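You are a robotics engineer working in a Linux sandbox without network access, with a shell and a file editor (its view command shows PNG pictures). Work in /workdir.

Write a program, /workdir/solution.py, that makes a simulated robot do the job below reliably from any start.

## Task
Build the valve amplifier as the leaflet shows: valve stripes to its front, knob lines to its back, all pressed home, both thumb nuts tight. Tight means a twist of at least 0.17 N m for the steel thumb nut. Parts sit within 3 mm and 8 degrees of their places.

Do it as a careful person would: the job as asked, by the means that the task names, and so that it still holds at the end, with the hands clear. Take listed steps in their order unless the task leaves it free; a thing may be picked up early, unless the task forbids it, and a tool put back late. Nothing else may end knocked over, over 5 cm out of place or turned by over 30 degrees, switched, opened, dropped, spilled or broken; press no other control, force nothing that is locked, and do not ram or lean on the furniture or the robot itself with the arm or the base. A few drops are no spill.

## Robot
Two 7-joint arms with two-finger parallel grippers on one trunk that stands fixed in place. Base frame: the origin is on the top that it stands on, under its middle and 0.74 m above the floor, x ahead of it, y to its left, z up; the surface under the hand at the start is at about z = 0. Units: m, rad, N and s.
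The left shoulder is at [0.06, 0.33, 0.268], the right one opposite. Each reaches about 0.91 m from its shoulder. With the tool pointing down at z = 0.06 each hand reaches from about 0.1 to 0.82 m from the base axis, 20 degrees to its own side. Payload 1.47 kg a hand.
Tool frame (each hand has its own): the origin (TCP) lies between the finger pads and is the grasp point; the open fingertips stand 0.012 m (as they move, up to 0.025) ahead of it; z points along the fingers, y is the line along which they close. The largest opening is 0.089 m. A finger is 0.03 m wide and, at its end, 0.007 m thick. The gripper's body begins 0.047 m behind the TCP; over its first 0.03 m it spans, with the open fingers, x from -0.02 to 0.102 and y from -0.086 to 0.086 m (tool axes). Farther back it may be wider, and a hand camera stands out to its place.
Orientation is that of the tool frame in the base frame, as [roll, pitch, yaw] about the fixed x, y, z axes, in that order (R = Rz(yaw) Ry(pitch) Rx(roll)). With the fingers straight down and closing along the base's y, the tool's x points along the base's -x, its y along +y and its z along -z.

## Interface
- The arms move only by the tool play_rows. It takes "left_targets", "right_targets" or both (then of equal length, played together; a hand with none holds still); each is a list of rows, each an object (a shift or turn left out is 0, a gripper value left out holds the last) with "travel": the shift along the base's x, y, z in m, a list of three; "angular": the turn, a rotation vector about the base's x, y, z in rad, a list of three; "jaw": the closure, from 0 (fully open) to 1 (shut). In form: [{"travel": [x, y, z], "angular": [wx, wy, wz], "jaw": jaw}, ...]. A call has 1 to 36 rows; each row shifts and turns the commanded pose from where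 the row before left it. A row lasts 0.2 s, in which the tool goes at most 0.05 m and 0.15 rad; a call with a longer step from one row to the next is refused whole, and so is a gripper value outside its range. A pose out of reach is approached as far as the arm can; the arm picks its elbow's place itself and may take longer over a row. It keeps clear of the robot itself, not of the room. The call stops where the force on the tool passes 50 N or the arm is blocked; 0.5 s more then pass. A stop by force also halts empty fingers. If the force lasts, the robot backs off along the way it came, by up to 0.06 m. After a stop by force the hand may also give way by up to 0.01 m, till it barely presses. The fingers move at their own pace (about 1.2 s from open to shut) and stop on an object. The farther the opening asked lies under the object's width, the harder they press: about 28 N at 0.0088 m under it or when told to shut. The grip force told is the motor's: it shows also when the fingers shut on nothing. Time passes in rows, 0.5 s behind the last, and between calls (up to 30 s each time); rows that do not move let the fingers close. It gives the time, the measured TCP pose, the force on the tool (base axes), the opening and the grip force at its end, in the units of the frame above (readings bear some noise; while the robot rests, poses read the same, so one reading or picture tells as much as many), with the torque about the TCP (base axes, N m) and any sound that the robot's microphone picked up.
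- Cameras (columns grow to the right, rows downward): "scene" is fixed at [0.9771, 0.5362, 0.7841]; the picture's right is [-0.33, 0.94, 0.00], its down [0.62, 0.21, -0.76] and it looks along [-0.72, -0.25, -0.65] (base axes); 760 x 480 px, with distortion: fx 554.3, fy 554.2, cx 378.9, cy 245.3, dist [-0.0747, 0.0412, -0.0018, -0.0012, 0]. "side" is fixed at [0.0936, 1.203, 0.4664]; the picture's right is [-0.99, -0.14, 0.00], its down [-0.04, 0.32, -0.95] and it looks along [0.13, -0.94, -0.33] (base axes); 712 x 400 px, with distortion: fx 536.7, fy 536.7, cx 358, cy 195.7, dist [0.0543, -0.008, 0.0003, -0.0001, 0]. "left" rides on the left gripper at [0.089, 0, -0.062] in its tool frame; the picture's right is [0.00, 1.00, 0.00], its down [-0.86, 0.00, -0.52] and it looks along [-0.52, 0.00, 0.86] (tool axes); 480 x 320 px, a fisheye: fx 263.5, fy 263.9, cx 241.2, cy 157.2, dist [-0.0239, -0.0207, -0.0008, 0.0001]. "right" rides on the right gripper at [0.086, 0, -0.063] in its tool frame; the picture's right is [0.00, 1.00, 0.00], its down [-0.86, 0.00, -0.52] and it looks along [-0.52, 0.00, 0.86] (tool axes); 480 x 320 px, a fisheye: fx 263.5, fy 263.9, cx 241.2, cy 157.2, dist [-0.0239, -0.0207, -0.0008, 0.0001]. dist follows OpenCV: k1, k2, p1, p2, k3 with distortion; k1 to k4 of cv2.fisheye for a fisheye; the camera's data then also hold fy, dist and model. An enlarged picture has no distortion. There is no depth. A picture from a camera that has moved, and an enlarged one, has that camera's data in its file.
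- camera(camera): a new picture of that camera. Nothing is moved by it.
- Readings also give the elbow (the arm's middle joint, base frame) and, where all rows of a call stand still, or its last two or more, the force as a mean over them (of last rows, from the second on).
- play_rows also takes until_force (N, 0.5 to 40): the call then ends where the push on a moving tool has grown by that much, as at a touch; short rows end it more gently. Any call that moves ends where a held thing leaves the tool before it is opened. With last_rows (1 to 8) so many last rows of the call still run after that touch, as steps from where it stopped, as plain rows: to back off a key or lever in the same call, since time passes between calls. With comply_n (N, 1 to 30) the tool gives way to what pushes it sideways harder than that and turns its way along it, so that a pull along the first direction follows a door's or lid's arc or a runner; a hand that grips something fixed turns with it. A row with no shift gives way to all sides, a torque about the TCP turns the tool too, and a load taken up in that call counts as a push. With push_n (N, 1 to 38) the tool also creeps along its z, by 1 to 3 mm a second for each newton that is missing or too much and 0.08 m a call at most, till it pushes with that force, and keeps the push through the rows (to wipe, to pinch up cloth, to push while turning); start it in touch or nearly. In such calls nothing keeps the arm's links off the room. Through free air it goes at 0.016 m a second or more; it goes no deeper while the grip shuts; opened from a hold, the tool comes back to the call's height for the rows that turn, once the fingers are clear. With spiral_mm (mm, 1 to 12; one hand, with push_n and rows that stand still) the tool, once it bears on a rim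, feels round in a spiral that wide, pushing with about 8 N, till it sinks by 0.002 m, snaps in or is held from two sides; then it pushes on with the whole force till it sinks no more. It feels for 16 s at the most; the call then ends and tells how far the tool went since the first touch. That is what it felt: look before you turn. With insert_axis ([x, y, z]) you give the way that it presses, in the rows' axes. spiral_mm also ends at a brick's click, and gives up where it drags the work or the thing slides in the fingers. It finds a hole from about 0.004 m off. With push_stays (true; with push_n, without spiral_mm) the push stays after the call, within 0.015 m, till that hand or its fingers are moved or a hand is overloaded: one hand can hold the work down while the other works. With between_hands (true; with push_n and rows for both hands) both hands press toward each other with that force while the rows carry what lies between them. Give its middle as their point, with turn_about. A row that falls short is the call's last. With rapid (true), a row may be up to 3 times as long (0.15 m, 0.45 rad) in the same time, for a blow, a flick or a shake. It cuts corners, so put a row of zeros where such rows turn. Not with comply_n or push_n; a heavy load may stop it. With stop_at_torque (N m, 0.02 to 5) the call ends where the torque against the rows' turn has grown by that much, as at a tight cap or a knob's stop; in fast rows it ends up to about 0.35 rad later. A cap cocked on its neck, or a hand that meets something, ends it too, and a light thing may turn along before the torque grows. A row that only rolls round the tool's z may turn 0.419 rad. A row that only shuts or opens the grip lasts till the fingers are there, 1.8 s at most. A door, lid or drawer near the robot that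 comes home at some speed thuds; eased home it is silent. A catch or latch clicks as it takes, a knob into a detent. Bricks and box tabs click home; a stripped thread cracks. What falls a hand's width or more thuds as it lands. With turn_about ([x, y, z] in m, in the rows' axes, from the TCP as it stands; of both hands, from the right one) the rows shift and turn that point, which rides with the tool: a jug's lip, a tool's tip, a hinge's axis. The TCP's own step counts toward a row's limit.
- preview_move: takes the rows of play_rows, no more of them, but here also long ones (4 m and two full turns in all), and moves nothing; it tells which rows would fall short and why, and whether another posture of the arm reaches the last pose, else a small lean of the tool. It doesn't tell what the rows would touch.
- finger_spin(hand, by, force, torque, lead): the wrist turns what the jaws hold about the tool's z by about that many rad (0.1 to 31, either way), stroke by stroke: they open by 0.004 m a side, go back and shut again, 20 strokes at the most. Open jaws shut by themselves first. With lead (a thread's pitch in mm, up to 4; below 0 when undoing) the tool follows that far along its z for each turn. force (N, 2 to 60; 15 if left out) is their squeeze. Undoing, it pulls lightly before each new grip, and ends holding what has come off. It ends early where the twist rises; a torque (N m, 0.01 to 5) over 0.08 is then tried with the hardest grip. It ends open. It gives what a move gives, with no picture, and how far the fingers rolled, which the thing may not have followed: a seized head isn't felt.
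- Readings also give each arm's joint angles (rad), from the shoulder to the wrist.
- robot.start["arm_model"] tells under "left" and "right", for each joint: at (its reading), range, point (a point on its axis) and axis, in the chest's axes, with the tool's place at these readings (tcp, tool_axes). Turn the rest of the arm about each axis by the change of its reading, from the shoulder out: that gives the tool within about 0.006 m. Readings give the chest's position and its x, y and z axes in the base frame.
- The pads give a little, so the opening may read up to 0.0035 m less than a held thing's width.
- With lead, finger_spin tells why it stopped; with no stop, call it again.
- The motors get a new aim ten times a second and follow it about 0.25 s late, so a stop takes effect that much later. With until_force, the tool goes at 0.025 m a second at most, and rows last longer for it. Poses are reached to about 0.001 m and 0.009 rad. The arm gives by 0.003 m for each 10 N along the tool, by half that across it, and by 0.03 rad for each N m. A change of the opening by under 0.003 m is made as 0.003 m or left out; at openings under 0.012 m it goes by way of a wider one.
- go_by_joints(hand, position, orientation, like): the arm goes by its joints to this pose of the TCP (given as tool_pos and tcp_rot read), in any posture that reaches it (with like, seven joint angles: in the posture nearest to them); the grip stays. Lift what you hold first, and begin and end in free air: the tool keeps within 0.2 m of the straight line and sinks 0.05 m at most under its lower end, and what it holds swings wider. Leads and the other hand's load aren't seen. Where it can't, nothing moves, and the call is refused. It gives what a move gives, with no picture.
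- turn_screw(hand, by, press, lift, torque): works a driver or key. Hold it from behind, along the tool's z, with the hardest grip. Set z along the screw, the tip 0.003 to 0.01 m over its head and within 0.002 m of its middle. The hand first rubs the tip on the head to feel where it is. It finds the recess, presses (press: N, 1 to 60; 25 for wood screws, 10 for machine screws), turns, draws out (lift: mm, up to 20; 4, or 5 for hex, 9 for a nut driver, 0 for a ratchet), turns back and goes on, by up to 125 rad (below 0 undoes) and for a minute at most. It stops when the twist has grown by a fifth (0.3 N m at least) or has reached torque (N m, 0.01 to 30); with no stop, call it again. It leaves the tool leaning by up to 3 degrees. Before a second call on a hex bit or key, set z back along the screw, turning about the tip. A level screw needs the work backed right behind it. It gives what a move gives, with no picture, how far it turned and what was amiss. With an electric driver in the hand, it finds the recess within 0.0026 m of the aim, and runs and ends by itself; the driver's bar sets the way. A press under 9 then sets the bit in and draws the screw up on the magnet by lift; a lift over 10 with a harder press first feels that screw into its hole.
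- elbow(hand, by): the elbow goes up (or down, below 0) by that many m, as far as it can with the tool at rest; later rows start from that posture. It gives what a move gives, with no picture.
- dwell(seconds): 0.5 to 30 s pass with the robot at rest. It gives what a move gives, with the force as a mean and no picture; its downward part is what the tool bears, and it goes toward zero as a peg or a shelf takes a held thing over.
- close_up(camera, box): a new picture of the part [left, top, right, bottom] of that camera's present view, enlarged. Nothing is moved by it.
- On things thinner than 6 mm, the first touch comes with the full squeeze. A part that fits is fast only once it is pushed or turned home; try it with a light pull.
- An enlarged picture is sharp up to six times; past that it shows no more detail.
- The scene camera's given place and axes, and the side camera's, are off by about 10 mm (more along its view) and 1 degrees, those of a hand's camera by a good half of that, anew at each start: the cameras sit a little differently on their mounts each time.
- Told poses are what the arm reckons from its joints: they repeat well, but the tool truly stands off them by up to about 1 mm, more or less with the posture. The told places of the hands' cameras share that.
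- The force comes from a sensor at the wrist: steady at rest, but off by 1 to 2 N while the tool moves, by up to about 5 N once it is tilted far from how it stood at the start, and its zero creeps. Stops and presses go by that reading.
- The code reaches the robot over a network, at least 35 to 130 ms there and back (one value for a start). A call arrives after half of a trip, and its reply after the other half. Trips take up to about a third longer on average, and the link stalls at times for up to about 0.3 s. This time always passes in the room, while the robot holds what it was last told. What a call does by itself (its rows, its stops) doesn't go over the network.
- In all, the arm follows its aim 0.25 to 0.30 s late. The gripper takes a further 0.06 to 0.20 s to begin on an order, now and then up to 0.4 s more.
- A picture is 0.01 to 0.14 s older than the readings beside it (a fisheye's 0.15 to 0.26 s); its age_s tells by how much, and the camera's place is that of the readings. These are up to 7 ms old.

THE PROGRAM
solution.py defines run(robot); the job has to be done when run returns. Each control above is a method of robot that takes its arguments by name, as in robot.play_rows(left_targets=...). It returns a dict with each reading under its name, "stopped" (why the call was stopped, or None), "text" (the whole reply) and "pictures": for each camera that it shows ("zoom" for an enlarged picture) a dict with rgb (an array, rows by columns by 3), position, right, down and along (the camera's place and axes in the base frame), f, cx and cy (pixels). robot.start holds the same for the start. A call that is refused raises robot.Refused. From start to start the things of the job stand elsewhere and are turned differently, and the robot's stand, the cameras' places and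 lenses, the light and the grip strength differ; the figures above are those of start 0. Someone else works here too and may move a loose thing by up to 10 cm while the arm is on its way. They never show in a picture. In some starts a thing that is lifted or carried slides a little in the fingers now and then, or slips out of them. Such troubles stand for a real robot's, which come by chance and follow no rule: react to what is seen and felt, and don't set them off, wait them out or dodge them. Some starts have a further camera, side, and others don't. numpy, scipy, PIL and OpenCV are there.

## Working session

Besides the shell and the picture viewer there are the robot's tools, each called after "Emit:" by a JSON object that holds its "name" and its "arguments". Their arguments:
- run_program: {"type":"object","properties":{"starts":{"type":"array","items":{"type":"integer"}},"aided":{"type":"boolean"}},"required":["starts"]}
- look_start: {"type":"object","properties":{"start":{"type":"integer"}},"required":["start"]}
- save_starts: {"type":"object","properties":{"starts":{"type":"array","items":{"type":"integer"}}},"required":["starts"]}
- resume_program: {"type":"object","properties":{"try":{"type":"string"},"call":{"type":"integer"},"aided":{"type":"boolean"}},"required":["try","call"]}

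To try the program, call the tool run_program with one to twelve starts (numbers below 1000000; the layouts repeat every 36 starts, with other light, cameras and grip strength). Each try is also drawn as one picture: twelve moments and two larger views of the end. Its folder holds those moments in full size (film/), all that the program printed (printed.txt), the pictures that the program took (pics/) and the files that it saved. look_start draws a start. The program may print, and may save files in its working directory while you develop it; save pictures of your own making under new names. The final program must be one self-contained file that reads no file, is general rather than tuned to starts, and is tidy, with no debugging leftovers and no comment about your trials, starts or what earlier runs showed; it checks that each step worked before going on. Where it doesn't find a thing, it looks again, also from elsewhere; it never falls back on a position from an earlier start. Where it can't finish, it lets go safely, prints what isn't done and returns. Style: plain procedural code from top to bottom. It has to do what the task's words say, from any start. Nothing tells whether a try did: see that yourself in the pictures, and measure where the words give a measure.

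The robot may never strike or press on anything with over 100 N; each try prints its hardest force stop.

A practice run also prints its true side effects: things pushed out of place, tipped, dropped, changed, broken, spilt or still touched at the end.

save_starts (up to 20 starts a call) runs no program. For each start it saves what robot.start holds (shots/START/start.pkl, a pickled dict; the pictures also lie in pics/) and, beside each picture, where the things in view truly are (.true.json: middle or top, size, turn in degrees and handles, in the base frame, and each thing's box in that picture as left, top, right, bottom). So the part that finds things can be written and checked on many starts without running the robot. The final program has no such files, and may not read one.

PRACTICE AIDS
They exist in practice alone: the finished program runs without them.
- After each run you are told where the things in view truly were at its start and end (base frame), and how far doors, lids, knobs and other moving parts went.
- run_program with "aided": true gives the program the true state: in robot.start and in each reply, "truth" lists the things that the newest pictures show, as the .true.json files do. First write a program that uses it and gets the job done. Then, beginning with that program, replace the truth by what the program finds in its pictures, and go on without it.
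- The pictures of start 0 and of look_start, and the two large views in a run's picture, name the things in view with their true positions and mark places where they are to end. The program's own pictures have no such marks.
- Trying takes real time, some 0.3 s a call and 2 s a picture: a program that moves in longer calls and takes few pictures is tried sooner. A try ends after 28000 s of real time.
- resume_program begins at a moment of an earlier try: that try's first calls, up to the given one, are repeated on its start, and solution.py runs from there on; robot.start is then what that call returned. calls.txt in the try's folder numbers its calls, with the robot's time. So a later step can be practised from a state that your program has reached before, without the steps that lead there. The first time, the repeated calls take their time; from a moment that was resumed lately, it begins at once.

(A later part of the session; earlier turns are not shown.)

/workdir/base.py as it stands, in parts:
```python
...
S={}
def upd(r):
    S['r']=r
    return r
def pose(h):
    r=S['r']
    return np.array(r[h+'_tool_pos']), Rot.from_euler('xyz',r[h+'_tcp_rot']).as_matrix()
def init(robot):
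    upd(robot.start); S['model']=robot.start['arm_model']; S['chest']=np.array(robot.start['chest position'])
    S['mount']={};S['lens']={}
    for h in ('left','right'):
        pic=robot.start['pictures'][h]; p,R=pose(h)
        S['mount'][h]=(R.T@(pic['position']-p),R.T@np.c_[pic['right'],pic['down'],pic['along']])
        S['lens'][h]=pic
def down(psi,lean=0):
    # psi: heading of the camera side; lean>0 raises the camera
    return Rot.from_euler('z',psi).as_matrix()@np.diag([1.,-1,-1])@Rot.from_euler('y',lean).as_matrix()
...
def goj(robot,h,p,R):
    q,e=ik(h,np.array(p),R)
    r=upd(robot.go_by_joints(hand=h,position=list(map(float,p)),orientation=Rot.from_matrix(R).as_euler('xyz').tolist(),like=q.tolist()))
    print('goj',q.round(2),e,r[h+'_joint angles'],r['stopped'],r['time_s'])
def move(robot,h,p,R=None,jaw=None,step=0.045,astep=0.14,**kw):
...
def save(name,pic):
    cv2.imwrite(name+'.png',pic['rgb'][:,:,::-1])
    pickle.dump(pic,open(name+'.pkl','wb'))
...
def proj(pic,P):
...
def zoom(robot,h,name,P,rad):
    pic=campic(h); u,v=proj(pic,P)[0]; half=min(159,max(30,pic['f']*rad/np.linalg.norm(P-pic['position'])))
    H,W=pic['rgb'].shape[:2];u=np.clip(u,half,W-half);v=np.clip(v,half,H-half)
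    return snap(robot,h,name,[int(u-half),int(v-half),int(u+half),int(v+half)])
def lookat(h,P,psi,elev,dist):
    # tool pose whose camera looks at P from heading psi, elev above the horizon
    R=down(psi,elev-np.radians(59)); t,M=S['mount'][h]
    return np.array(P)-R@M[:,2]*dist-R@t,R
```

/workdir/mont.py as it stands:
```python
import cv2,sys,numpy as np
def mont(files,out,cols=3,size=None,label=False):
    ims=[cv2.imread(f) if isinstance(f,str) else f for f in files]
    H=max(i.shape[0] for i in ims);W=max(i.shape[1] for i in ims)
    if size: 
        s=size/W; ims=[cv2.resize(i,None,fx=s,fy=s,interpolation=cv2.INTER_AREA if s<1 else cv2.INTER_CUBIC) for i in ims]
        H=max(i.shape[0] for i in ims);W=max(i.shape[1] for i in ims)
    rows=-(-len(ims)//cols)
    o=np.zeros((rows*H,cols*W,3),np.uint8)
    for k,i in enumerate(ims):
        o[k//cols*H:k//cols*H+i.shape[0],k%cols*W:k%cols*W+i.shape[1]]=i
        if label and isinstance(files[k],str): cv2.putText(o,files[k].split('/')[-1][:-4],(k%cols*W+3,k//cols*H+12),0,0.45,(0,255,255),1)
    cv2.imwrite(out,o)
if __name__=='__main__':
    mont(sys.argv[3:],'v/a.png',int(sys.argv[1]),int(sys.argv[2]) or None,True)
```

View /workdir/v/b.png

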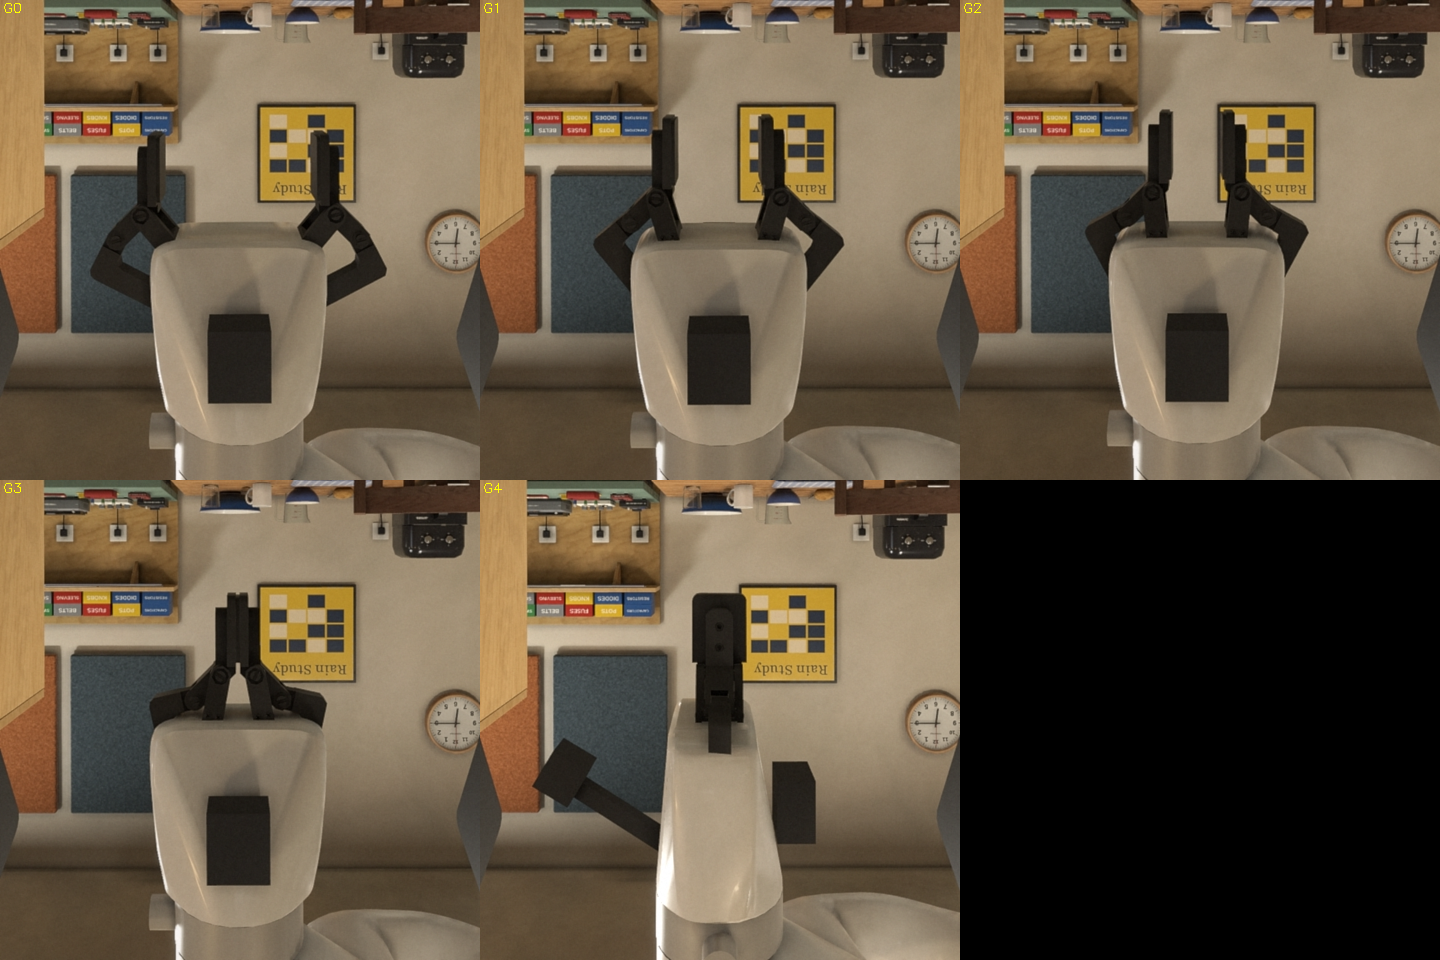

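View /workdir/v/a.png

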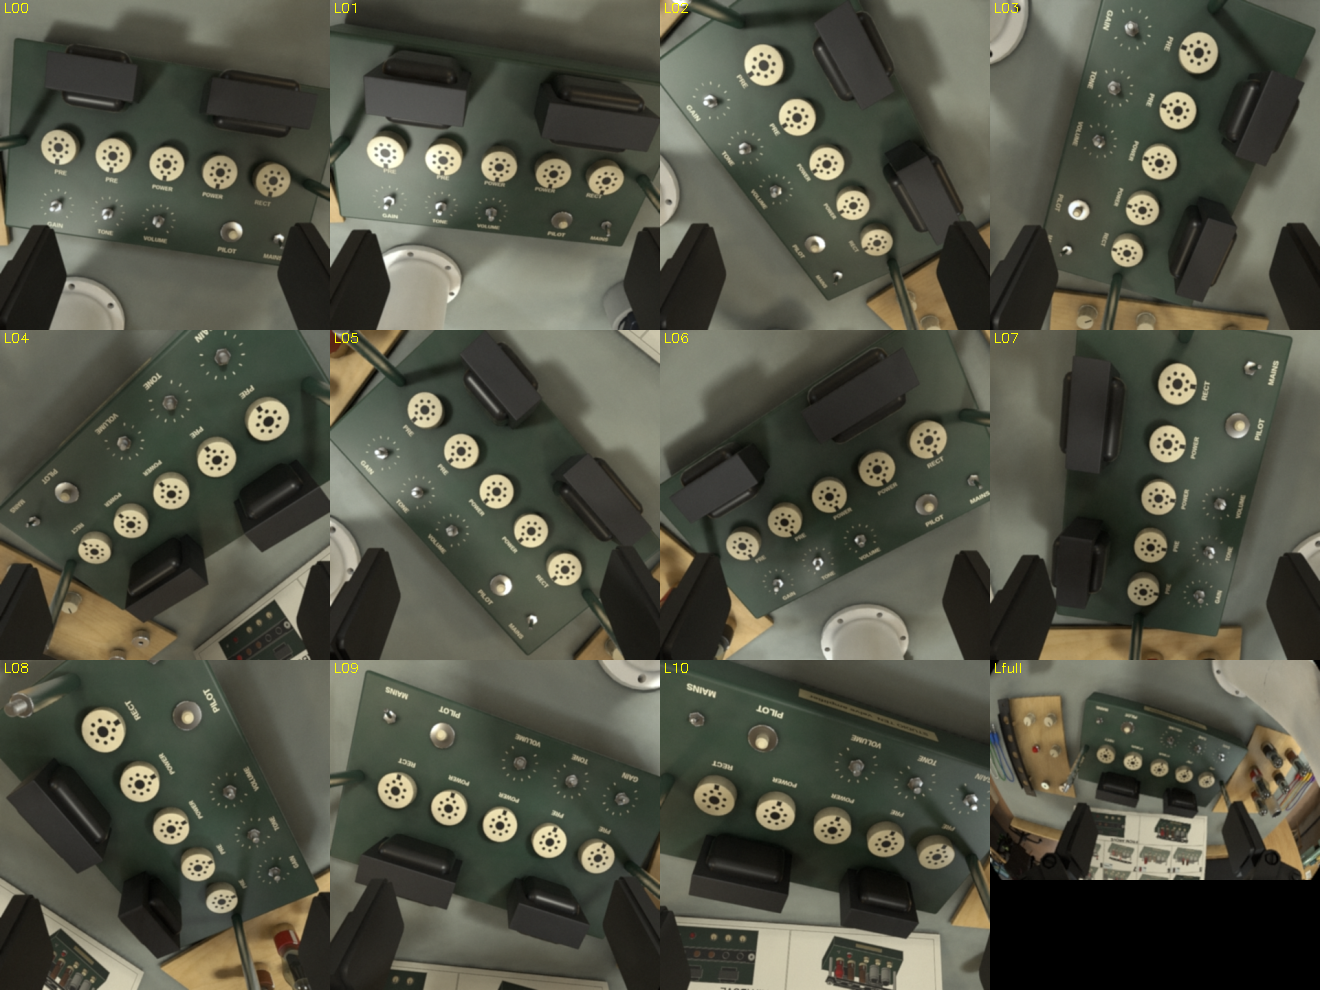

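```bash
cd /workdir; cat > ba.py <<'E'
from base import *
import glob
from scipy.optimize import least_squares
def ray(pic,uv):
    uv=np.atleast_2d(uv).astype(float)
    return ((uv[:,:1]-pic['cx'])/pic['f'])*pic['right']+((uv[:,1:]-pic['cy'])/pic['f'])*pic['down']+pic['along']
def onz(pic,uv,z):
    d=ray(pic,uv); return pic['position']+d*((z-pic['position'][2])/d[:,2:])
if __name__=='__main__':
  for n,pts in [('G0',[(157,131),(163,135),(148,135),(138,148),(138,197),(92,268),(152,302),(152,250),(240,222),(175,420)]),('G1',[(191,115),(197,118),(184,118),(173,130),(172,185),(114,242),(150,290)]),('G2',[(207,110),(213,112),(201,112),(189,125),(187,180),(126,230),(150,275)]),('G3',[(238,113),(228,115),(216,127),(213,183),(152,212),(150,245)]),('G4',[(213,113),(266,113),(213,182),(198,220),(278,225),(293,283),(335,283),(335,363),(178,430),(302,430),(85,259),(116,278),(53,307),(85,326),(180,343),(180,368)])]:
    pic=pickle.load(open(f'runs/006_start1/{n}.pkl','rb'))
    S['r']=pic['state'];p,R=pose('left')
    d=ray(pic,pts); X=pic['position']+d*((p[1]-pic['position'][1])/d[:,1:2])
    T=((X-p)@R*1000).round().astype(int)
    print(n,pic['state']['left_gripper_width'],[tuple(map(int,t[[0 if n=='G4' else 1,2]])) for t in T])
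  pics=[pickle.load(open(f,'rb')) for f in sorted(glob.glob('runs/006_start1/L[01]*.pkl'))]
  obs=[]
  C=np.array([.279,.208]);a=np.radians(-100);ex=np.array([np.cos(a),np.sin(a)]);ey=np.array([-ex[1],ex[0]])
  for i,pic in enumerate(pics):
    g=pic['rgb'].astype(np.float32).mean(2)
    m=(g>0.55*np.percentile(g,99)).astype(np.uint8)
    cs,hi=cv2.findContours(m,cv2.RETR_CCOMP,cv2.CHAIN_APPROX_NONE)
    out=[]
    for k,c in enumerate(cs):
        ch=[j for j in range(len(cs)) if hi[0,j,3]==k]
        if len(ch)>=6 and cv2.contourArea(c)<6000:
            j=max(ch,key=lambda j:cv2.contourArea(cs[j]))
            mm=np.zeros_like(m);cv2.drawContours(mm,cs,j,1,-1);mm=cv2.dilate(mm,np.ones((3,3)))
            w=mm*np.clip(np.percentile(g[mm>0],95)*.85-g,0,None);M=cv2.moments(w)
            uv=(M['m10']/M['m00'],M['m01']/M['m00'])
            X=onz(pic,uv,.058)[0]; s=(X[:2]-C)@ex
            obs.append((i,int(round(s/.05))+2,uv)); out.append((round(s*1000),round((X[:2]-C)@ey*1000)))
    print(i,sorted(out))
  def cam(pic,x):
    M=np.c_[pic['right'],pic['down'],pic['along']]
    M2=M@Rot.from_rotvec(x[3:6]).as_matrix()
    return dict(pic,position=pic['position']+M@x[:3],right=M2[:,0],down=M2[:,1],along=M2[:,2])
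  def res(x):
    P=x[6:].reshape(5,3)
    return np.concatenate([(proj(cam(pics[i],x),P[k])[0]-uv)/pics[i]['f']*.28e3 for i,k,uv in obs])
  x0=np.r_[np.zeros(6),np.array([[*(C+ex*.05*(k-2)),.058] for k in range(5)]).ravel()]
  r=least_squares(res,x0,x_scale=.01); print(r.x[:6].round(4)); P=r.x[6:].reshape(5,3); print(P.round(4),np.diff(P,axis=0).round(4),np.linalg.norm(np.diff(P,axis=0),axis=1))
  e=r.fun.reshape(-1,2)
  for i in range(len(pics)): ee=e[[o[0]==i for o in obs]]; print(i,ee.mean(0).round(2),ee.std(0).round(2))
  np.save('v/cal1L.npy',r.x)
E
python3 ba.py
```

```text
G0 0.0889 [(48, 7), (44, 5), (53, 5), (59, -3), (59, -31), (85, -72), (51, -92), (51, -62), (0, -46), (37, -160)]
G1 0.0488 [(28, 17), (24, 16), (32, 16), (38, 9), (39, -23), (73, -56), (52, -84)]
G2 0.0289 [(18, 19), (14, 18), (21, 18), (28, 10), (29, -22), (65, -51), (51, -77)]
G3 0.0 [(0, 19), (6, 17), (13, 10), (15, -22), (50, -39), (52, -58)]
G4 0.0 [(16, 19), (-15, 19), (16, -22), (25, -44), (-22, -47), (-31, -81), (-55, -81), (-55, -127), (36, -167), (-36, -166), (91, -67), (73, -78), (109, -95), (91, -106), (35, -116), (35, -130)]
0 [(-101, 1), (-49, 2), (3, 3), (55, 4), (107, 5)]
1 [(3, 0), (55, 1), (107, 2)]
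2 [(-104, 1), (-52, 2), (-1, 3), (51, 4), (103, 5)]Traceback (most recent call last):
  File "/workdir/ba.py", line 30, in <module>
    uv=(M['m10']/M['m00'],M['m01']/M['m00'])
        ~~~~~~~~^~~~~~~~~
ZeroDivisionError: float division by zero
```

```bash
cd /workdir; sed -i 's/^            mm=np.zeros_like(m)/            if cv2.contourArea(cs[j])<40 or cv2.contourArea(c)<1200: continue\n            mm=np.zeros_like(m)/; s/int(round(s\/.05))+2/int(round(s\/.052))+2/' ba.py; python3 ba.py | tail -n +6
```

```text
0 [(-101, 1), (-49, 2), (3, 3), (55, 4), (107, 5)]
1 [(3, 0), (55, 1), (107, 2)]
2 [(-104, 1), (-52, 2), (-1, 3), (51, 4), (103, 5)]
3 [(-108, 1), (-56, 2), (-4, 3), (48, 4), (100, 4)]
4 [(-109, 0), (-57, 1), (-5, 2), (46, 3), (98, 4)]
5 [(-105, 2), (-53, 3), (-1, 4), (51, 5), (103, 6)]
6 [(-103, -4), (-50, -3), (2, -1), (54, 0), (106, 1)]
7 [(-106, -5), (-53, -4), (-1, -3), (51, -2), (103, -1)]
8 [(-56, -3), (-4, -2), (48, -1), (100, 0)]
9 [(-108, -2), (-56, -1), (-3, 0), (49, 1), (101, 2)]
10 [(-111, 1), (-59, 2), (-7, 3), (46, 4), (98, 5)]
[ 0.0003  0.0012 -0.0087 -0.0042 -0.0128 -0.0005]
[[0.2961 0.3135 0.0644]
 [0.288  0.2615 0.0644]
 [0.2799 0.2094 0.0645]
 [0.2717 0.1575 0.0646]
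 [0.2636 0.1057 0.0647]] [[-0.0081 -0.052   0.0001]
 [-0.0081 -0.052   0.0001]
 [-0.0082 -0.0519  0.0001]
 [-0.0082 -0.0518  0.0001]] [0.05266622 0.05267928 0.0525295  0.05245348]
0 [-1.57  0.36] [0.05 0.09]
1 [-0.33  0.15] [0.26 0.12]
2 [0.35 0.25] [0.35 0.05]
3 [0.52 0.52] [0.19 0.24]
4 [-0.24  1.72] [0.12 0.13]
5 [-0.01  0.28] [0.01 0.15]
6 [-0.34 -0.54] [0.15 0.17]
7 [-0.21 -1.04] [0.07 0.09]
8 [ 0.09 -0.03] [0.3  0.17]
9 [ 1.4  -0.68] [0.47 0.09]
10 [ 0.26 -0.96] [0.28 0.05]
```

```bash
cd /workdir; cat base.py > solution.py; cat >> solution.py <<'E'
def run(robot):
    init(robot); D=np.radians
    C=np.array([0.279,0.208,0.058])
    goj(robot,'right',[0.40,-0.2,0.33],down(D(0)))
    goj(robot,'left',[0.30,0.25,0.30],down(D(0)))
    k=0
    for psi,el,d in [(0,80,.27),(0,60,.29),(50,70,.27),(100,75,.27),(130,60,.3),(40,85,.26),(-40,70,.27),(-90,75,.27),(-130,60,.3),(-170,75,.26),(-170,50,.34)]:
        p,R=lookat('left',C,D(psi),D(el),d)
        def err():
            a,b=pose('left'); return ((a-p)*1000).round(1).tolist(),(Rot.from_matrix(b@R.T).as_rotvec()*1000).round().tolist()
        move(robot,'left',p,R); e1=err()
        upd(robot.dwell(seconds=0.5)); e2=err()
        move(robot,'left',p,R); e3=err()
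        upd(robot.dwell(seconds=0.5)); e4=err()
        if k<6: print(e1,e2,e3,e4)
        zoom(robot,'left',f'L{k:02d}',C,.13);k+=1
    print(S['r']['text'])
E
```

```text
(no output)
```

Emit:
{"name": "run_program", "arguments": {"starts": [1], "aided": true}}

```text
start 1: the program ran to its end; ended at 65 s after 57 calls; force stops 0; side effects: none; picture: runs/007_start1/film.png
truly, at the start (base frame, m): amplifier chassis middle [0.279, 0.208, 0.085], turned -100.0 degrees; valve shield middle [0.392, 0.591, 0.042], turned -49.0 degrees; valve shield middle [0.533, 0.504, 0.033], turned 15.0 degrees; valve guard middle [0.32, -0.165, 0.031], turned 0.0 degrees; short valve middle [0.215, 0.455, 0.047], turned -65.0 degrees; short valve middle [0.29, 0.545, 0.047], turned -120.0 degrees; tall valve middle [0.215, 0.545, 0.055], turned -80.0 degrees; tall valve middle [0.36, 0.5, 0.055], turned -105.0 degrees; fat valve middle [0.29, 0.455, 0.058], turned -55.0 degrees; cream knob middle [0.22, -0.03, 0.018], turned -60.0 degrees; cream knob middle [0.22, -0.09, 0.018], turned -110.0 degrees; cream knob middle [0.3, -0.03, 0.018], turned -130.0 degrees; red lamp cap middle [0.3, -0.09, 0.018], turned -90.0 degrees; steel thumb nut middle [0.42, -0.03, 0.018], turned -90.0 degrees; steel thumb nut middle [0.42, -0.09, 0.018], turned -90.0 degrees; amplifier leaflet middle [0.602, 0.193, 0.133], turned -88.0 degrees
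truly, at the end (base frame, m): amplifier chassis middle [0.279, 0.208, 0.085], turned -100.0 degrees; valve shield middle [0.392, 0.591, 0.042], turned -49.0 degrees; valve shield middle [0.533, 0.504, 0.033], turned 15.0 degrees; valve guard middle [0.32, -0.165, 0.031], turned 0.0 degrees; short valve middle [0.215, 0.455, 0.047], turned -65.0 degrees; short valve middle [0.29, 0.545, 0.047], turned -120.0 degrees; tall valve middle [0.215, 0.545, 0.055], turned -80.0 degrees; tall valve middle [0.36, 0.5, 0.055], turned -105.0 degrees; fat valve middle [0.29, 0.455, 0.058], turned -55.0 degrees; cream knob middle [0.22, -0.03, 0.018], turned -60.0 degrees; cream knob middle [0.22, -0.09, 0.018], turned -110.0 degrees; cream knob middle [0.3, -0.03, 0.018], turned -130.0 degrees; red lamp cap middle [0.3, -0.09, 0.018], turned -90.0 degrees; steel thumb nut middle [0.42, -0.03, 0.018], turned -90.0 degrees; steel thumb nut middle [0.42, -0.09, 0.018], turned -90.0 degrees; blue synth lead middle [0.386, -0.268, 0.002]
goj [ 0.37 -0.39  0.    2.13  0.    1.4   0.37] 1.80116357242712e-05 [0.372, -0.389, -0.005, 2.133, 0.0, 1.4, 0.365] None 3.9
goj [ 0.32 -0.79  0.    2.49  0.    1.45  0.32] 8.145361161948564e-05 [0.318, -0.794, 0.003, 2.485, 0.002, 1.452, 0.321] None 8.1
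([0.2, -0.2, 0.3], [-1.0, 4.0, -3.0]) ([-0.3, 0.6, 0.1], [-3.0, 6.0, -3.0]) ([0.8, -0.2, -0.1], [-1.0, -6.0, 6.0]) ([0.7, -0.1, -0.4], [-1.0, -6.0, 6.0])
([-0.2, -0.6, 0.1], [2.0, 5.0, -5.0]) ([-0.6, -0.6, 0.0], [2.0, 1.0, -5.0]) ([-0.0, 0.4, 0.0], [2.0, 0.0, -5.0]) ([-0.1, 0.3, 0.0], [2.0, 1.0, -5.0])
([-0.6, -0.3, 0.5], [-1.0, -6.0, -1.0]) ([-0.6, -0.3, 0.4], [0.0, -6.0, 7.0]) ([0.7, 0.2, -0.0], [-3.0, 7.0, -1.0]) ([0.7, 0.1, 0.2], [-2.0, 6.0, -1.0])
([-0.6, -0.4, -1.0], [4.0, 0.0, -7.0]) ([-0.1, -0.4, -0.7], [4.0, 0.0, -7.0]) ([0.1, -0.2, 0.1], [3.0, 1.0, 2.0]) ([0.1, -0.2, 0.2], [3.0, 1.0, 2.0])
([-0.3, 0.1, -0.4], [-4.0, -4.0, 0.0]) ([-0.0, 0.0, -0.3], [-2.0, -3.0, -4.0]) ([-0.0, -0.4, 0.6], [-2.0, -3.0, 7.0]) ([-0.0, -0.4, 0.6], [-3.0, -2.0, 5.0])
([-0.2, 0.9, -0.3], [3.0, -1.0, -4.0]) ([-0.3, 1.2, -0.4], [3.0, -1.0, -1.0]) ([-0.1, -0.2, -0.4], [3.0, -1.0, -1.0]) ([-0.2, -0.1, -0.3], [3.0, -1.0, -1.0])
time_s: 65.1
left_tool_pos: [0.1563, 0.187, 0.2696]
left_tcp_rot: [-3.14, 0.159, -2.964]
left_wrist_force: [-0.5, -0.4, -0.4]
left_mean force: [-0.32, -0.3, -0.35]
left_wrist_torque: [0.05, -0.07, 0.01]
left_gripper_width: 0.0889
left_finger_force: 0.0
left_joint angles: [1.395, -1.213, -0.105, 2.735, -0.257, 1.611, -1.618]
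left_elbow: [0.0199, 0.583, 0.4191]
right_tool_pos: [0.4, -0.2001, 0.3301]
right_tcp_rot: [-3.14, 0.002, 0.003]
right_wrist_force: [0.0, 0.4, 0.2]
right_mean force: [-0.06, 0.47, 0.13]
right_wrist_torque: [-0.06, 0.01, 0.0]
right_gripper_width: 0.0889
right_finger_force: 0.1
right_joint angles: [0.37, -0.389, -0.005, 2.131, 0.0, 1.4, 0.363]
right_elbow: [0.0019, -0.353, 0.559]
chest position: [0.0, 0.0, 0.2681]
chest axes: [[1.0, 0.0, 0.0], [0.0, 1.0, 0.0], [0.0, 0.0, 1.0]]
```

```bash
cd /workdir; sed -i "s#runs/006_start1/L#runs/007_start1/L#" ba.py; python3 ba.py | tail -n +17
```

```text
[ 0.0001  0.0014 -0.0094 -0.0048 -0.0126  0.0056]
[[0.2967 0.3132 0.0662]
 [0.2883 0.2615 0.066 ]
 [0.2798 0.2096 0.0658]
 [0.2713 0.1579 0.0657]
 [0.2628 0.1062 0.0656]] [[-0.0084 -0.0517 -0.0002]
 [-0.0085 -0.0519 -0.0001]
 [-0.0085 -0.0518 -0.0001]
 [-0.0086 -0.0517 -0.0001]] [0.0524122  0.05256448 0.05245029 0.05243157]
0 [0.36 0.19] [0.21 0.17]
1 [-0.64 -0.02] [0.21 0.01]
2 [ 0.04 -0.05] [0.24 0.13]
3 [0.2  0.08] [0.02 0.14]
4 [-0.22  1.18] [0.1  0.22]
5 [0.07 0.09] [0.06 0.19]
6 [-0.55  0.04] [0.12 0.03]
7 [-0.34 -0.14] [0.18 0.11]
8 [0.01 0.04] [0.15 0.15]
9 [ 0.65 -0.66] [0.24 0.18]
10 [ 0.18 -0.8 ] [0.17 0.09]
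```

```bash
cd /workdir; cat >> ba.py <<'E'
def ortho(pic,c,ex,size,res,z):
    ey=np.array([-ex[1],ex[0]])
    u=(np.arange(int(size[0]/res))+.5)*res-size[0]/2; v=size[1]/2-(np.arange(int(size[1]/res))+.5)*res
    U,V=np.meshgrid(u,v); P=np.c_[np.array(c[:2])+U.reshape(-1,1)*ex+V.reshape(-1,1)*ey,np.full(U.size,z)]
    m=proj(pic,P).reshape(*U.shape,2).astype(np.float32)
    return cv2.remap(pic['rgb'],m,None,cv2.INTER_LINEAR)
def cam(pic,x):
    M=np.c_[pic['right'],pic['down'],pic['along']]
    M2=M@Rot.from_rotvec(x[3:6]).as_matrix()
    return dict(pic,position=pic['position']+M@x[:3],right=M2[:,0],down=M2[:,1],along=M2[:,2])
def load(f): return pickle.load(open(f,'rb'))
E
python3 - <<'E'
from ba import *
x=np.load('v/cal1L.npy');P=x[6:].reshape(5,3);ex=(P[4]-P[0])[:2];ex/=np.linalg.norm(ex)
o=ortho(cam(load('runs/007_start1/L09.pkl'),x),P[2],ex,(.34,.22),.00025,.053)[:,:,::-1].copy()
o=np.clip(o*1.5,0,255).astype(np.uint8)
for i in range(-16,17): cv2.line(o,(680+i*40,0),(680+i*40,10),(0,255,255)); cv2.putText(o,str(i),(672+i*40,22),0,.4,(0,255,255))
for i in range(-10,11): cv2.line(o,(0,440-i*40),(10,440-i*40),(0,255,255)); cv2.putText(o,str(i),(12,444-i*40),0,.4,(0,255,255))
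cv2.imwrite('v/a.png',o)
E
```

```text
(no output)
```

View /workdir/v/a.png

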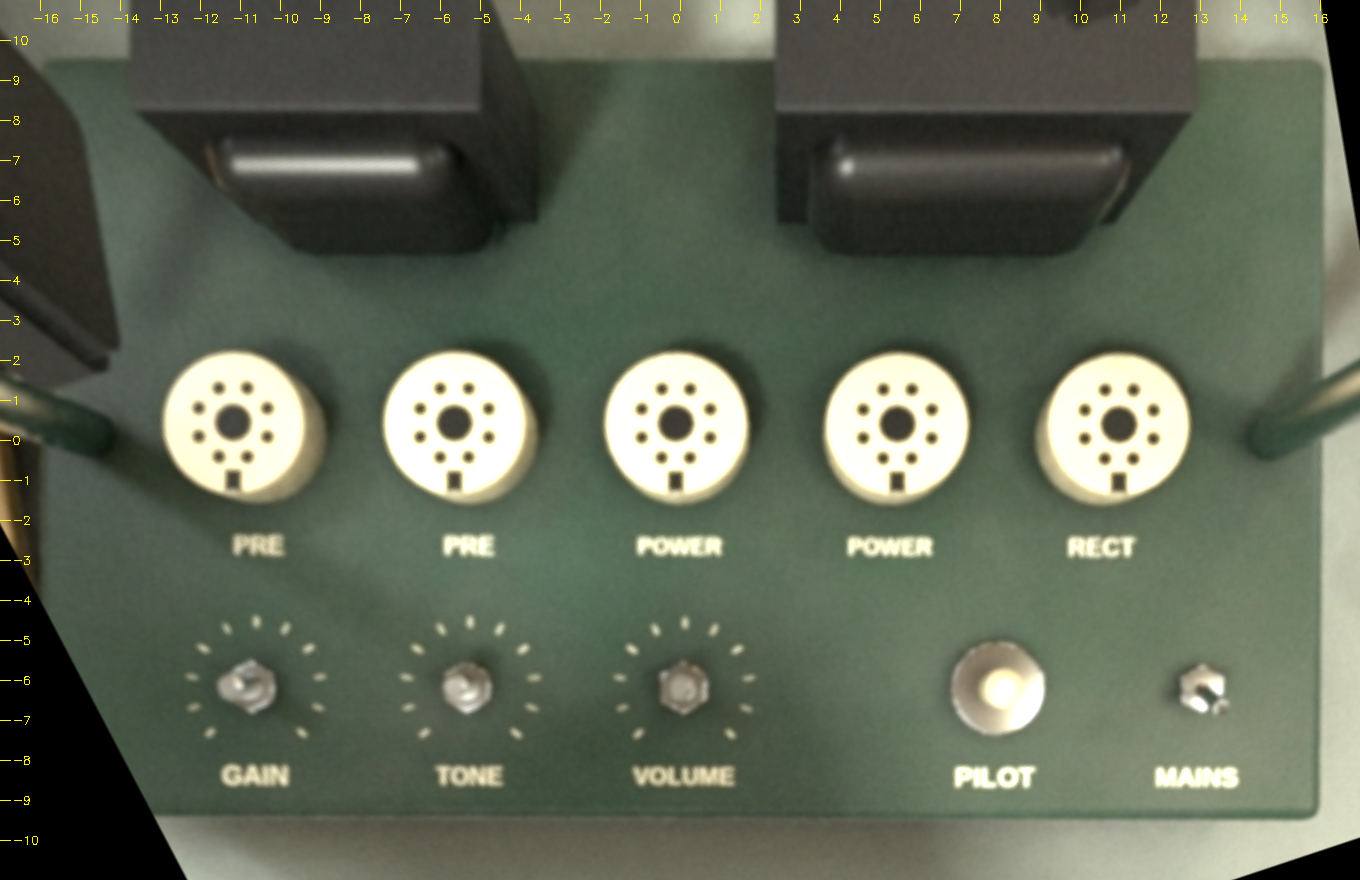

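```bash
cd /workdir; cat >> base.py <<'E'
def touch(robot,h,depth,f=3,step=.003):
    n=int(depth/step)
    r=upd(robot.play_rows(**{h+'_targets':[{'travel':[0,0,-step]}]*n},until_force=f))
    return r
def rest(robot): return upd(robot.dwell(seconds=.5))
def grip(robot,h,w): return upd(robot.play_rows(**{h+'_targets':[{'jaw':float(np.clip(1-w/.0889,0,1))}]}))
def brief(h,tag=''):
    r=S['r']; print(tag,r[h+'_tool_pos'],r[h+'_tcp_rot'],'F',r[h+'_wrist_force'],'T',r[h+'_wrist_torque'],'w',r[h+'_gripper_width'],r[h+'_finger_force'],r['stopped'],[l for l in r['text'].split('\n') if not l.startswith(('left','right','chest','time_s'))])
E
cat base.py > solution.py; cat >> solution.py <<'E'
def run(robot):
    init(robot); D=np.radians
    a=D(-99.3);ex=np.array([np.cos(a),np.sin(a),0]);ey=np.array([-ex[1],ex[0],0])
    def W(x,y,z): return np.array([.2795,.209,z])+x*ex+y*ey
    goj(robot,'right',[0.40,-0.2,0.33],down(D(0)))
    goj(robot,'left',[0.35,0.25,0.30],down(D(0)))
    grip(robot,'left',0)
    h='left'
    for n,x,y,z in [('table',0,.14,0),('deck',.035,-.05,.05),('sock',0,0,.066),('shaft',0,-.062,.07),('pilot',.078,-.062,.066),('post',.145,0,.169),('traf',.07,.07,.11),('board',.29,.02,.009)]:
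        R=down(a+D(90) if n!='table' else a)
        move(robot,h,W(x,y,.24),R);move(robot,h,W(x,y,z+.04),R);move(robot,h,W(x,y,z+.04),R)
        touch(robot,h,.035,2,.001); brief(h,n)
        move(robot,h,W(x,y,.24),R)
    grip(robot,'left',1)
    k=0
    for psi,el,d,x,y,z in [(0,80,.17,0,-.03,.06),(-100,50,.2,0.02,-.04,.06),(-170,50,.2,0.03,-.04,.06),(-170,40,.2,0.03,-.04,.06),(80,50,.2,0.03,-.04,.06),(-170,35,.2,0.125,0,.15),(-100,35,.2,0.125,0,.15),(-170,35,.2,-0.125,0,.15)]:
        p,R=lookat('left',W(x,y,z),D(psi),D(el),d+.04)
        move(robot,h,p,R);rest(robot)
        zoom(robot,h,f'M{k:02d}',W(x,y,z),.07);k+=1
E
```

```text
(no output)
```

Emit:
{"name": "run_program", "arguments": {"starts": [1]}}

```text
start 1: the program ran to its end; ended at 122 s after 68 calls; force stops 0; side effects: none; picture: runs/008_start1/film.png
truly, at the start (base frame, m): amplifier chassis middle [0.279, 0.208, 0.085], turned -100.0 degrees; valve shield middle [0.392, 0.591, 0.042], turned -49.0 degrees; valve shield middle [0.533, 0.504, 0.033], turned 15.0 degrees; valve guard middle [0.32, -0.165, 0.031], turned 0.0 degrees; short valve middle [0.215, 0.455, 0.047], turned -65.0 degrees; short valve middle [0.29, 0.545, 0.047], turned -120.0 degrees; tall valve middle [0.215, 0.545, 0.055], turned -80.0 degrees; tall valve middle [0.36, 0.5, 0.055], turned -105.0 degrees; fat valve middle [0.29, 0.455, 0.058], turned -55.0 degrees; cream knob middle [0.22, -0.03, 0.018], turned -60.0 degrees; cream knob middle [0.22, -0.09, 0.018], turned -110.0 degrees; cream knob middle [0.3, -0.03, 0.018], turned -130.0 degrees; red lamp cap middle [0.3, -0.09, 0.018], turned -90.0 degrees; steel thumb nut middle [0.42, -0.03, 0.018], turned -90.0 degrees; steel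 thumb nut middle [0.42, -0.09, 0.018], turned -90.0 degrees; amplifier leaflet middle [0.602, 0.193, 0.133], turned -88.0 degrees
truly, at the end (base frame, m): amplifier chassis middle [0.279, 0.208, 0.085], turned -100.0 degrees; valve shield middle [0.392, 0.591, 0.042], turned -49.0 degrees; valve shield middle [0.533, 0.504, 0.033], turned 15.0 degrees; valve guard middle [0.32, -0.165, 0.031], turned 0.0 degrees; short valve middle [0.215, 0.455, 0.047], turned -65.0 degrees; short valve middle [0.29, 0.545, 0.047], turned -120.0 degrees; tall valve middle [0.215, 0.545, 0.055], turned -80.0 degrees; tall valve middle [0.36, 0.5, 0.055], turned -105.0 degrees; fat valve middle [0.29, 0.455, 0.058], turned -55.0 degrees; cream knob middle [0.22, -0.03, 0.018], turned -60.0 degrees; cream knob middle [0.22, -0.09, 0.018], turned -110.0 degrees; cream knob middle [0.3, -0.03, 0.018], turned -130.0 degrees; red lamp cap middle [0.3, -0.09, 0.018], turned -90.0 degrees; steel thumb nut middle [0.42, -0.03, 0.018], turned -90.0 degrees; steel thumb nut middle [0.42, -0.09, 0.018], turned -90.0 degrees; blue synth lead middle [0.386, -0.268, 0.002]
pped in row 19 (left hand): the force on the tool changed by as much as was asked; the commanded pose now lies on the row's line, as far along as the tool got ["stopped in row 19 (left hand): the force on the tool changed by as much as was asked; the commanded pose now lies on the row's line, as far along as the tool got"]
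shaft [0.2191, 0.2188, 0.0903] [3.134, 0.003, -0.168] F [-0.4, -0.2, 0.4] T [0.02, -0.05, 0.01] w 0.0 18.6 stopped in row 22 (left hand): the force on the tool changed by as much as was asked; the commanded pose now lies on the row's line, as far along as the tool got ["stopped in row 22 (left hand): the force on the tool changed by as much as was asked; the commanded pose now lies on the row's line, as far along as the tool got"]
pilot [0.2065, 0.1416, 0.0884] [3.136, -0.002, -0.166] F [-0.6, -0.1, 0.2] T [0.03, -0.06, 0.02] w 0.0 18.0 stopped in row 20 (left hand): the force on the tool changed by as much as was asked; the commanded pose now lies on the row's line, as far along as the tool got ["stopped in row 20 (left hand): the force on the tool changed by as much as was asked; the commanded pose now lies on the row's line, as far along as the tool got"]
post [0.2559, 0.0664, 0.1934] [3.136, 0.0, -0.157] F [-0.6, -0.2, 0.3] T [0.04, -0.07, 0.01] w 0.0 18.2 stopped in row 18 (left hand): the force on the tool changed by as much as was asked; the commanded pose now lies on the row's line, as far along as the tool got ["stopped in row 18 (left hand): the force on the tool changed by as much as was asked; the commanded pose now lies on the row's line, as far along as the tool got"]
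traf [0.3382, 0.1281, 0.1291] [3.135, -0.002, -0.159] F [-0.7, -0.2, 0.5] T [0.06, -0.06, 0.01] w 0.0 18.3 stopped in row 23 (left hand): the force on the tool changed by as much as was asked; the commanded pose now lies on the row's line, as far along as the tool got ["stopped in row 23 (left hand): the force on the tool changed by as much as was asked; the commanded pose now lies on the row's line, as far along as the tool got"]
board [0.2522, -0.0808, 0.035] [3.136, -0.007, -0.169] F [-0.1, -0.2, -0.1] T [0.01, -0.02, 0.01] w 0.0 18.2 stopped in row 17 (left hand): the force on the tool changed by as much as was asked; the commanded pose now lies on the row's line, as far along as the tool got ["stopped in row 17 (left hand): the force on the tool changed by as much as was asked; the commanded pose now lies on the row's line, as far along as the tool got"]
```

```bash
cd /workdir; python3 mont.py 4 0 runs/008_start1/M*.png
```

```text
(no output)
```

View /workdir/v/a.png

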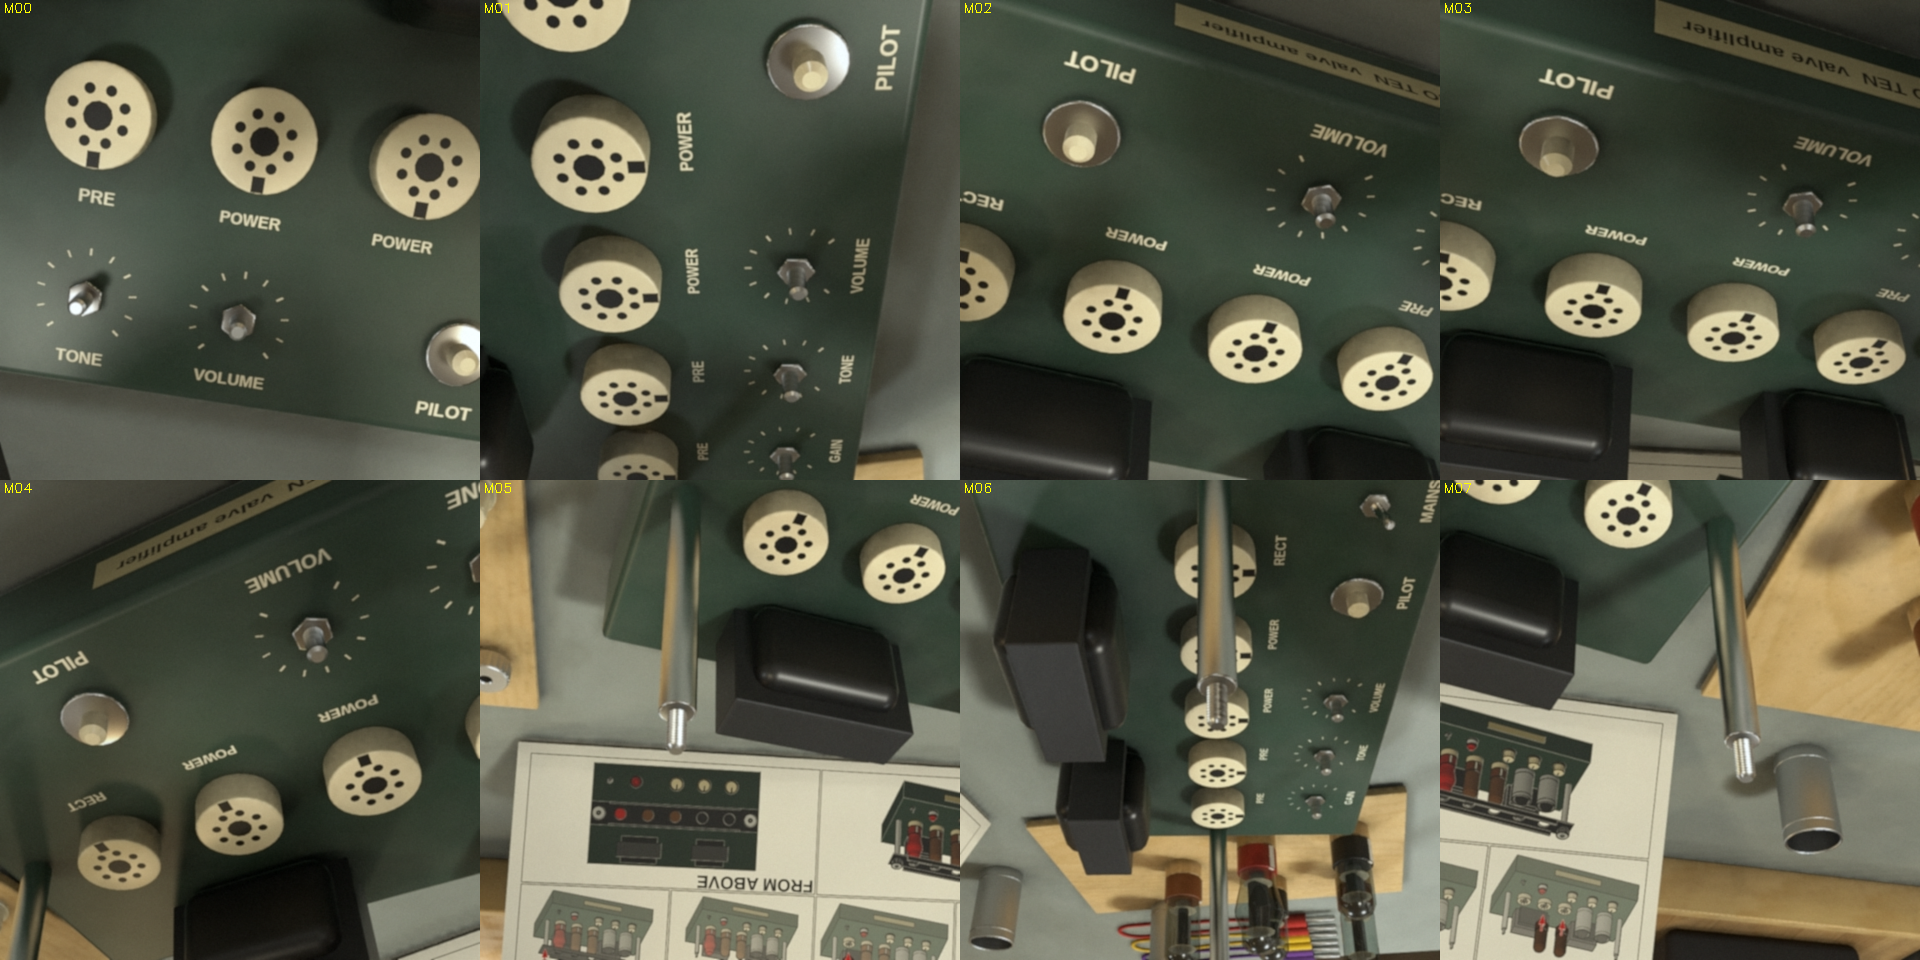

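```bash
cd /workdir; cut -c1-60 runs/008_start1/printed.txt; cat > feat.py <<'E'
from ba import *
PIN=.0088
def sockmodel(pitch=.052,z=.064,pin=PIN,key=.0135):
    out=[]
    for k in range(5):
        x=(k-2)*pitch
        out.append([x,0,z])
        for j in range(8): a=(j+.5)*np.pi/4; out.append([x+pin*np.cos(a),pin*np.sin(a),z])
    return np.array(out)
def blobs(pic):
    g=pic['rgb'].astype(np.float32).mean(2)
    bg=cv2.morphologyEx(g,cv2.MORPH_CLOSE,cv2.getStructuringElement(cv2.MORPH_ELLIPSE,(41,41)))
    d=np.clip(1-g/(bg+1),0,1)
    n,lab,st,cen=cv2.connectedComponentsWithStats((d>.35).astype(np.uint8))
    out=[]
    for i in range(1,n):
        if 5<st[i,4]<1500 and st[i,4]>.55*st[i,2]*st[i,3]:
            x,y,w,h=st[i,:4]
            if x<2 or y<2 or x+w>478 or y+h>478: continue
            sl=np.s_[y-2:y+h+2,x-2:x+w+2]
            m=cv2.dilate((lab[sl]==i).astype(np.uint8),np.ones((3,3)))*np.clip(d[sl]-.2,0,.4)
            M=cv2.moments(m); out.append((M['m10']/M['m00']+x-2,M['m01']/M['m00']+y-2,st[i,4]))
    return np.array(out)
if __name__=='__main__':
    x=np.load('v/cal1L.npy');P=x[6:].reshape(5,3);ex=(P[4]-P[0]);ex[2]=0;ex/=np.linalg.norm(ex);ey=np.array([-ex[1],ex[0],0]);B=np.array([ex,ey,[0,0,1]]);c=P[2]*[1,1,0]
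    pics=[load(f) for f in sorted(glob.glob('runs/007_start1/L[01]*.pkl'))+sorted(glob.glob('runs/008_start1/M*.pkl'))]
    obs=[]
    M0=sockmodel()
    for i,p in enumerate(pics):
        b=blobs(p); pc=cam(p,x); X=(onz(pc,b[:,:2],.0655)-c)@B.T
        D=X[:,None,:2]-M0[None,:,:2]; cand=D[np.linalg.norm(D,axis=2)<.004]
        sc=[(np.linalg.norm(D-o,axis=2).min(1)<.0012).sum() for o in cand]; o=cand[np.argmax(sc)]
        dd=np.linalg.norm(D-o,axis=2); ok=dd.min(1)<.0015
        obs.append((dd.argmin(1)[ok],b[ok,:2]))
    print([len(o[0]) for o in obs])
    n=len(pics)
    def res(v):
        cal=v[:6];cx,cy,a,pitch,z,pin,fs=v[6:13];out=[]
        Bm=np.array([[np.cos(a),np.sin(a),0],[-np.sin(a),np.cos(a),0],[0,0,1]])
        M=sockmodel(pitch,z,pin)@Bm+[cx,cy,0]
        for i,p in enumerate(pics):
            e=v[13+6*i:19+6*i]; pc=cam(p,cal+e); pc['f']=p['f']*(1+fs)
            out.append(((proj(pc,M[obs[i][0]])-obs[i][1])/.15).ravel()); out.append(e/np.r_[[.0005]*3,[.002]*3])
        out.append([(z-.064)/ZS,fs/FS])
        return np.concatenate(out)
    for ZS,FS in [(1,1),(.0001,1),(1,1e-5),(.0001,1e-5)]:
        r=least_squares(res,np.r_[x[:6],c[:2],np.arctan2(ex[1],ex[0]),.052,.064,PIN,0,np.zeros(6*n)],x_scale=.01)
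        print(round(r.cost),r.x[:13].round(5),np.sqrt(np.mean(r.fun**2)), r.x[13:].reshape(-1,6).std(0).round(4))
    pickle.dump((pics,r.x),open('v/ba.pkl','wb'))
E
python3 feat.py
```

```text
goj [ 0.37 -0.39  0.    2.13  0.    1.4   0.37] 1.8011635724
goj [ 0.27 -0.61  0.    2.38  0.    1.37  0.27] 2.5227649103
table [0.4177, 0.1863, 0.0229] [-3.138, 0.0, -1.732] F [-0.3
deck [0.2247, 0.1824, 0.0748] [-3.14, -0.002, -0.157] F [-0.
sock [0.2797, 0.209, 0.0879] [3.138, 0.002, -0.162] F [-0.5,
shaft [0.2191, 0.2188, 0.0903] [3.134, 0.003, -0.168] F [-0.
pilot [0.2065, 0.1416, 0.0884] [3.136, -0.002, -0.166] F [-0
post [0.2559, 0.0664, 0.1934] [3.136, 0.0, -0.157] F [-0.6, 
traf [0.3382, 0.1281, 0.1291] [3.135, -0.002, -0.159] F [-0.
board [0.2522, -0.0808, 0.035] [3.136, -0.007, -0.169] F [-0
[44, 45, 45, 45, 45, 45, 36, 36, 33, 27, 45, 27, 20, 27, 27, 27, 18, 20, 10]
77 [-1.95000e-03  2.13000e-03 -3.63000e-03 -2.90000e-04 -5.93000e-03
  7.43000e-03  2.79740e-01  2.09090e-01 -1.73406e+00  5.16800e-02
  6.46500e-02  8.65000e-03 -1.69000e-03] 0.3373800418776578 [0.0004 0.0004 0.0006 0.002  0.0018 0.0021]
78 [-1.96000e-03  1.83000e-03 -3.00000e-03 -2.60000e-04 -5.92000e-03
  7.41000e-03  2.79840e-01  2.09130e-01 -1.73404e+00  5.16800e-02
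  6.40200e-02  8.65000e-03 -1.91000e-03] 0.33863478307870243 [0.0004 0.0004 0.0005 0.002  0.0018 0.0021]
78 [-1.9300e-03  2.0500e-03 -3.8900e-03 -6.3000e-04 -5.9800e-03  7.5400e-03
  2.7972e-01  2.0908e-01 -1.7342e+00  5.1640e-02  6.4700e-02  8.6400e-03
 -0.0000e+00] 0.3380718427784485 [0.0004 0.0004 0.0006 0.002  0.0018 0.0021]
78 [-1.9400e-03  1.7200e-03 -3.2500e-03 -6.5000e-04 -5.9700e-03  7.5300e-03
  2.7983e-01  2.0912e-01 -1.7342e+00  5.1630e-02  6.4020e-02  8.6400e-03
 -0.0000e+00] 0.33952156851669496 [0.0004 0.0004 0.0006 0.0021 0.0018 0.0021]
```

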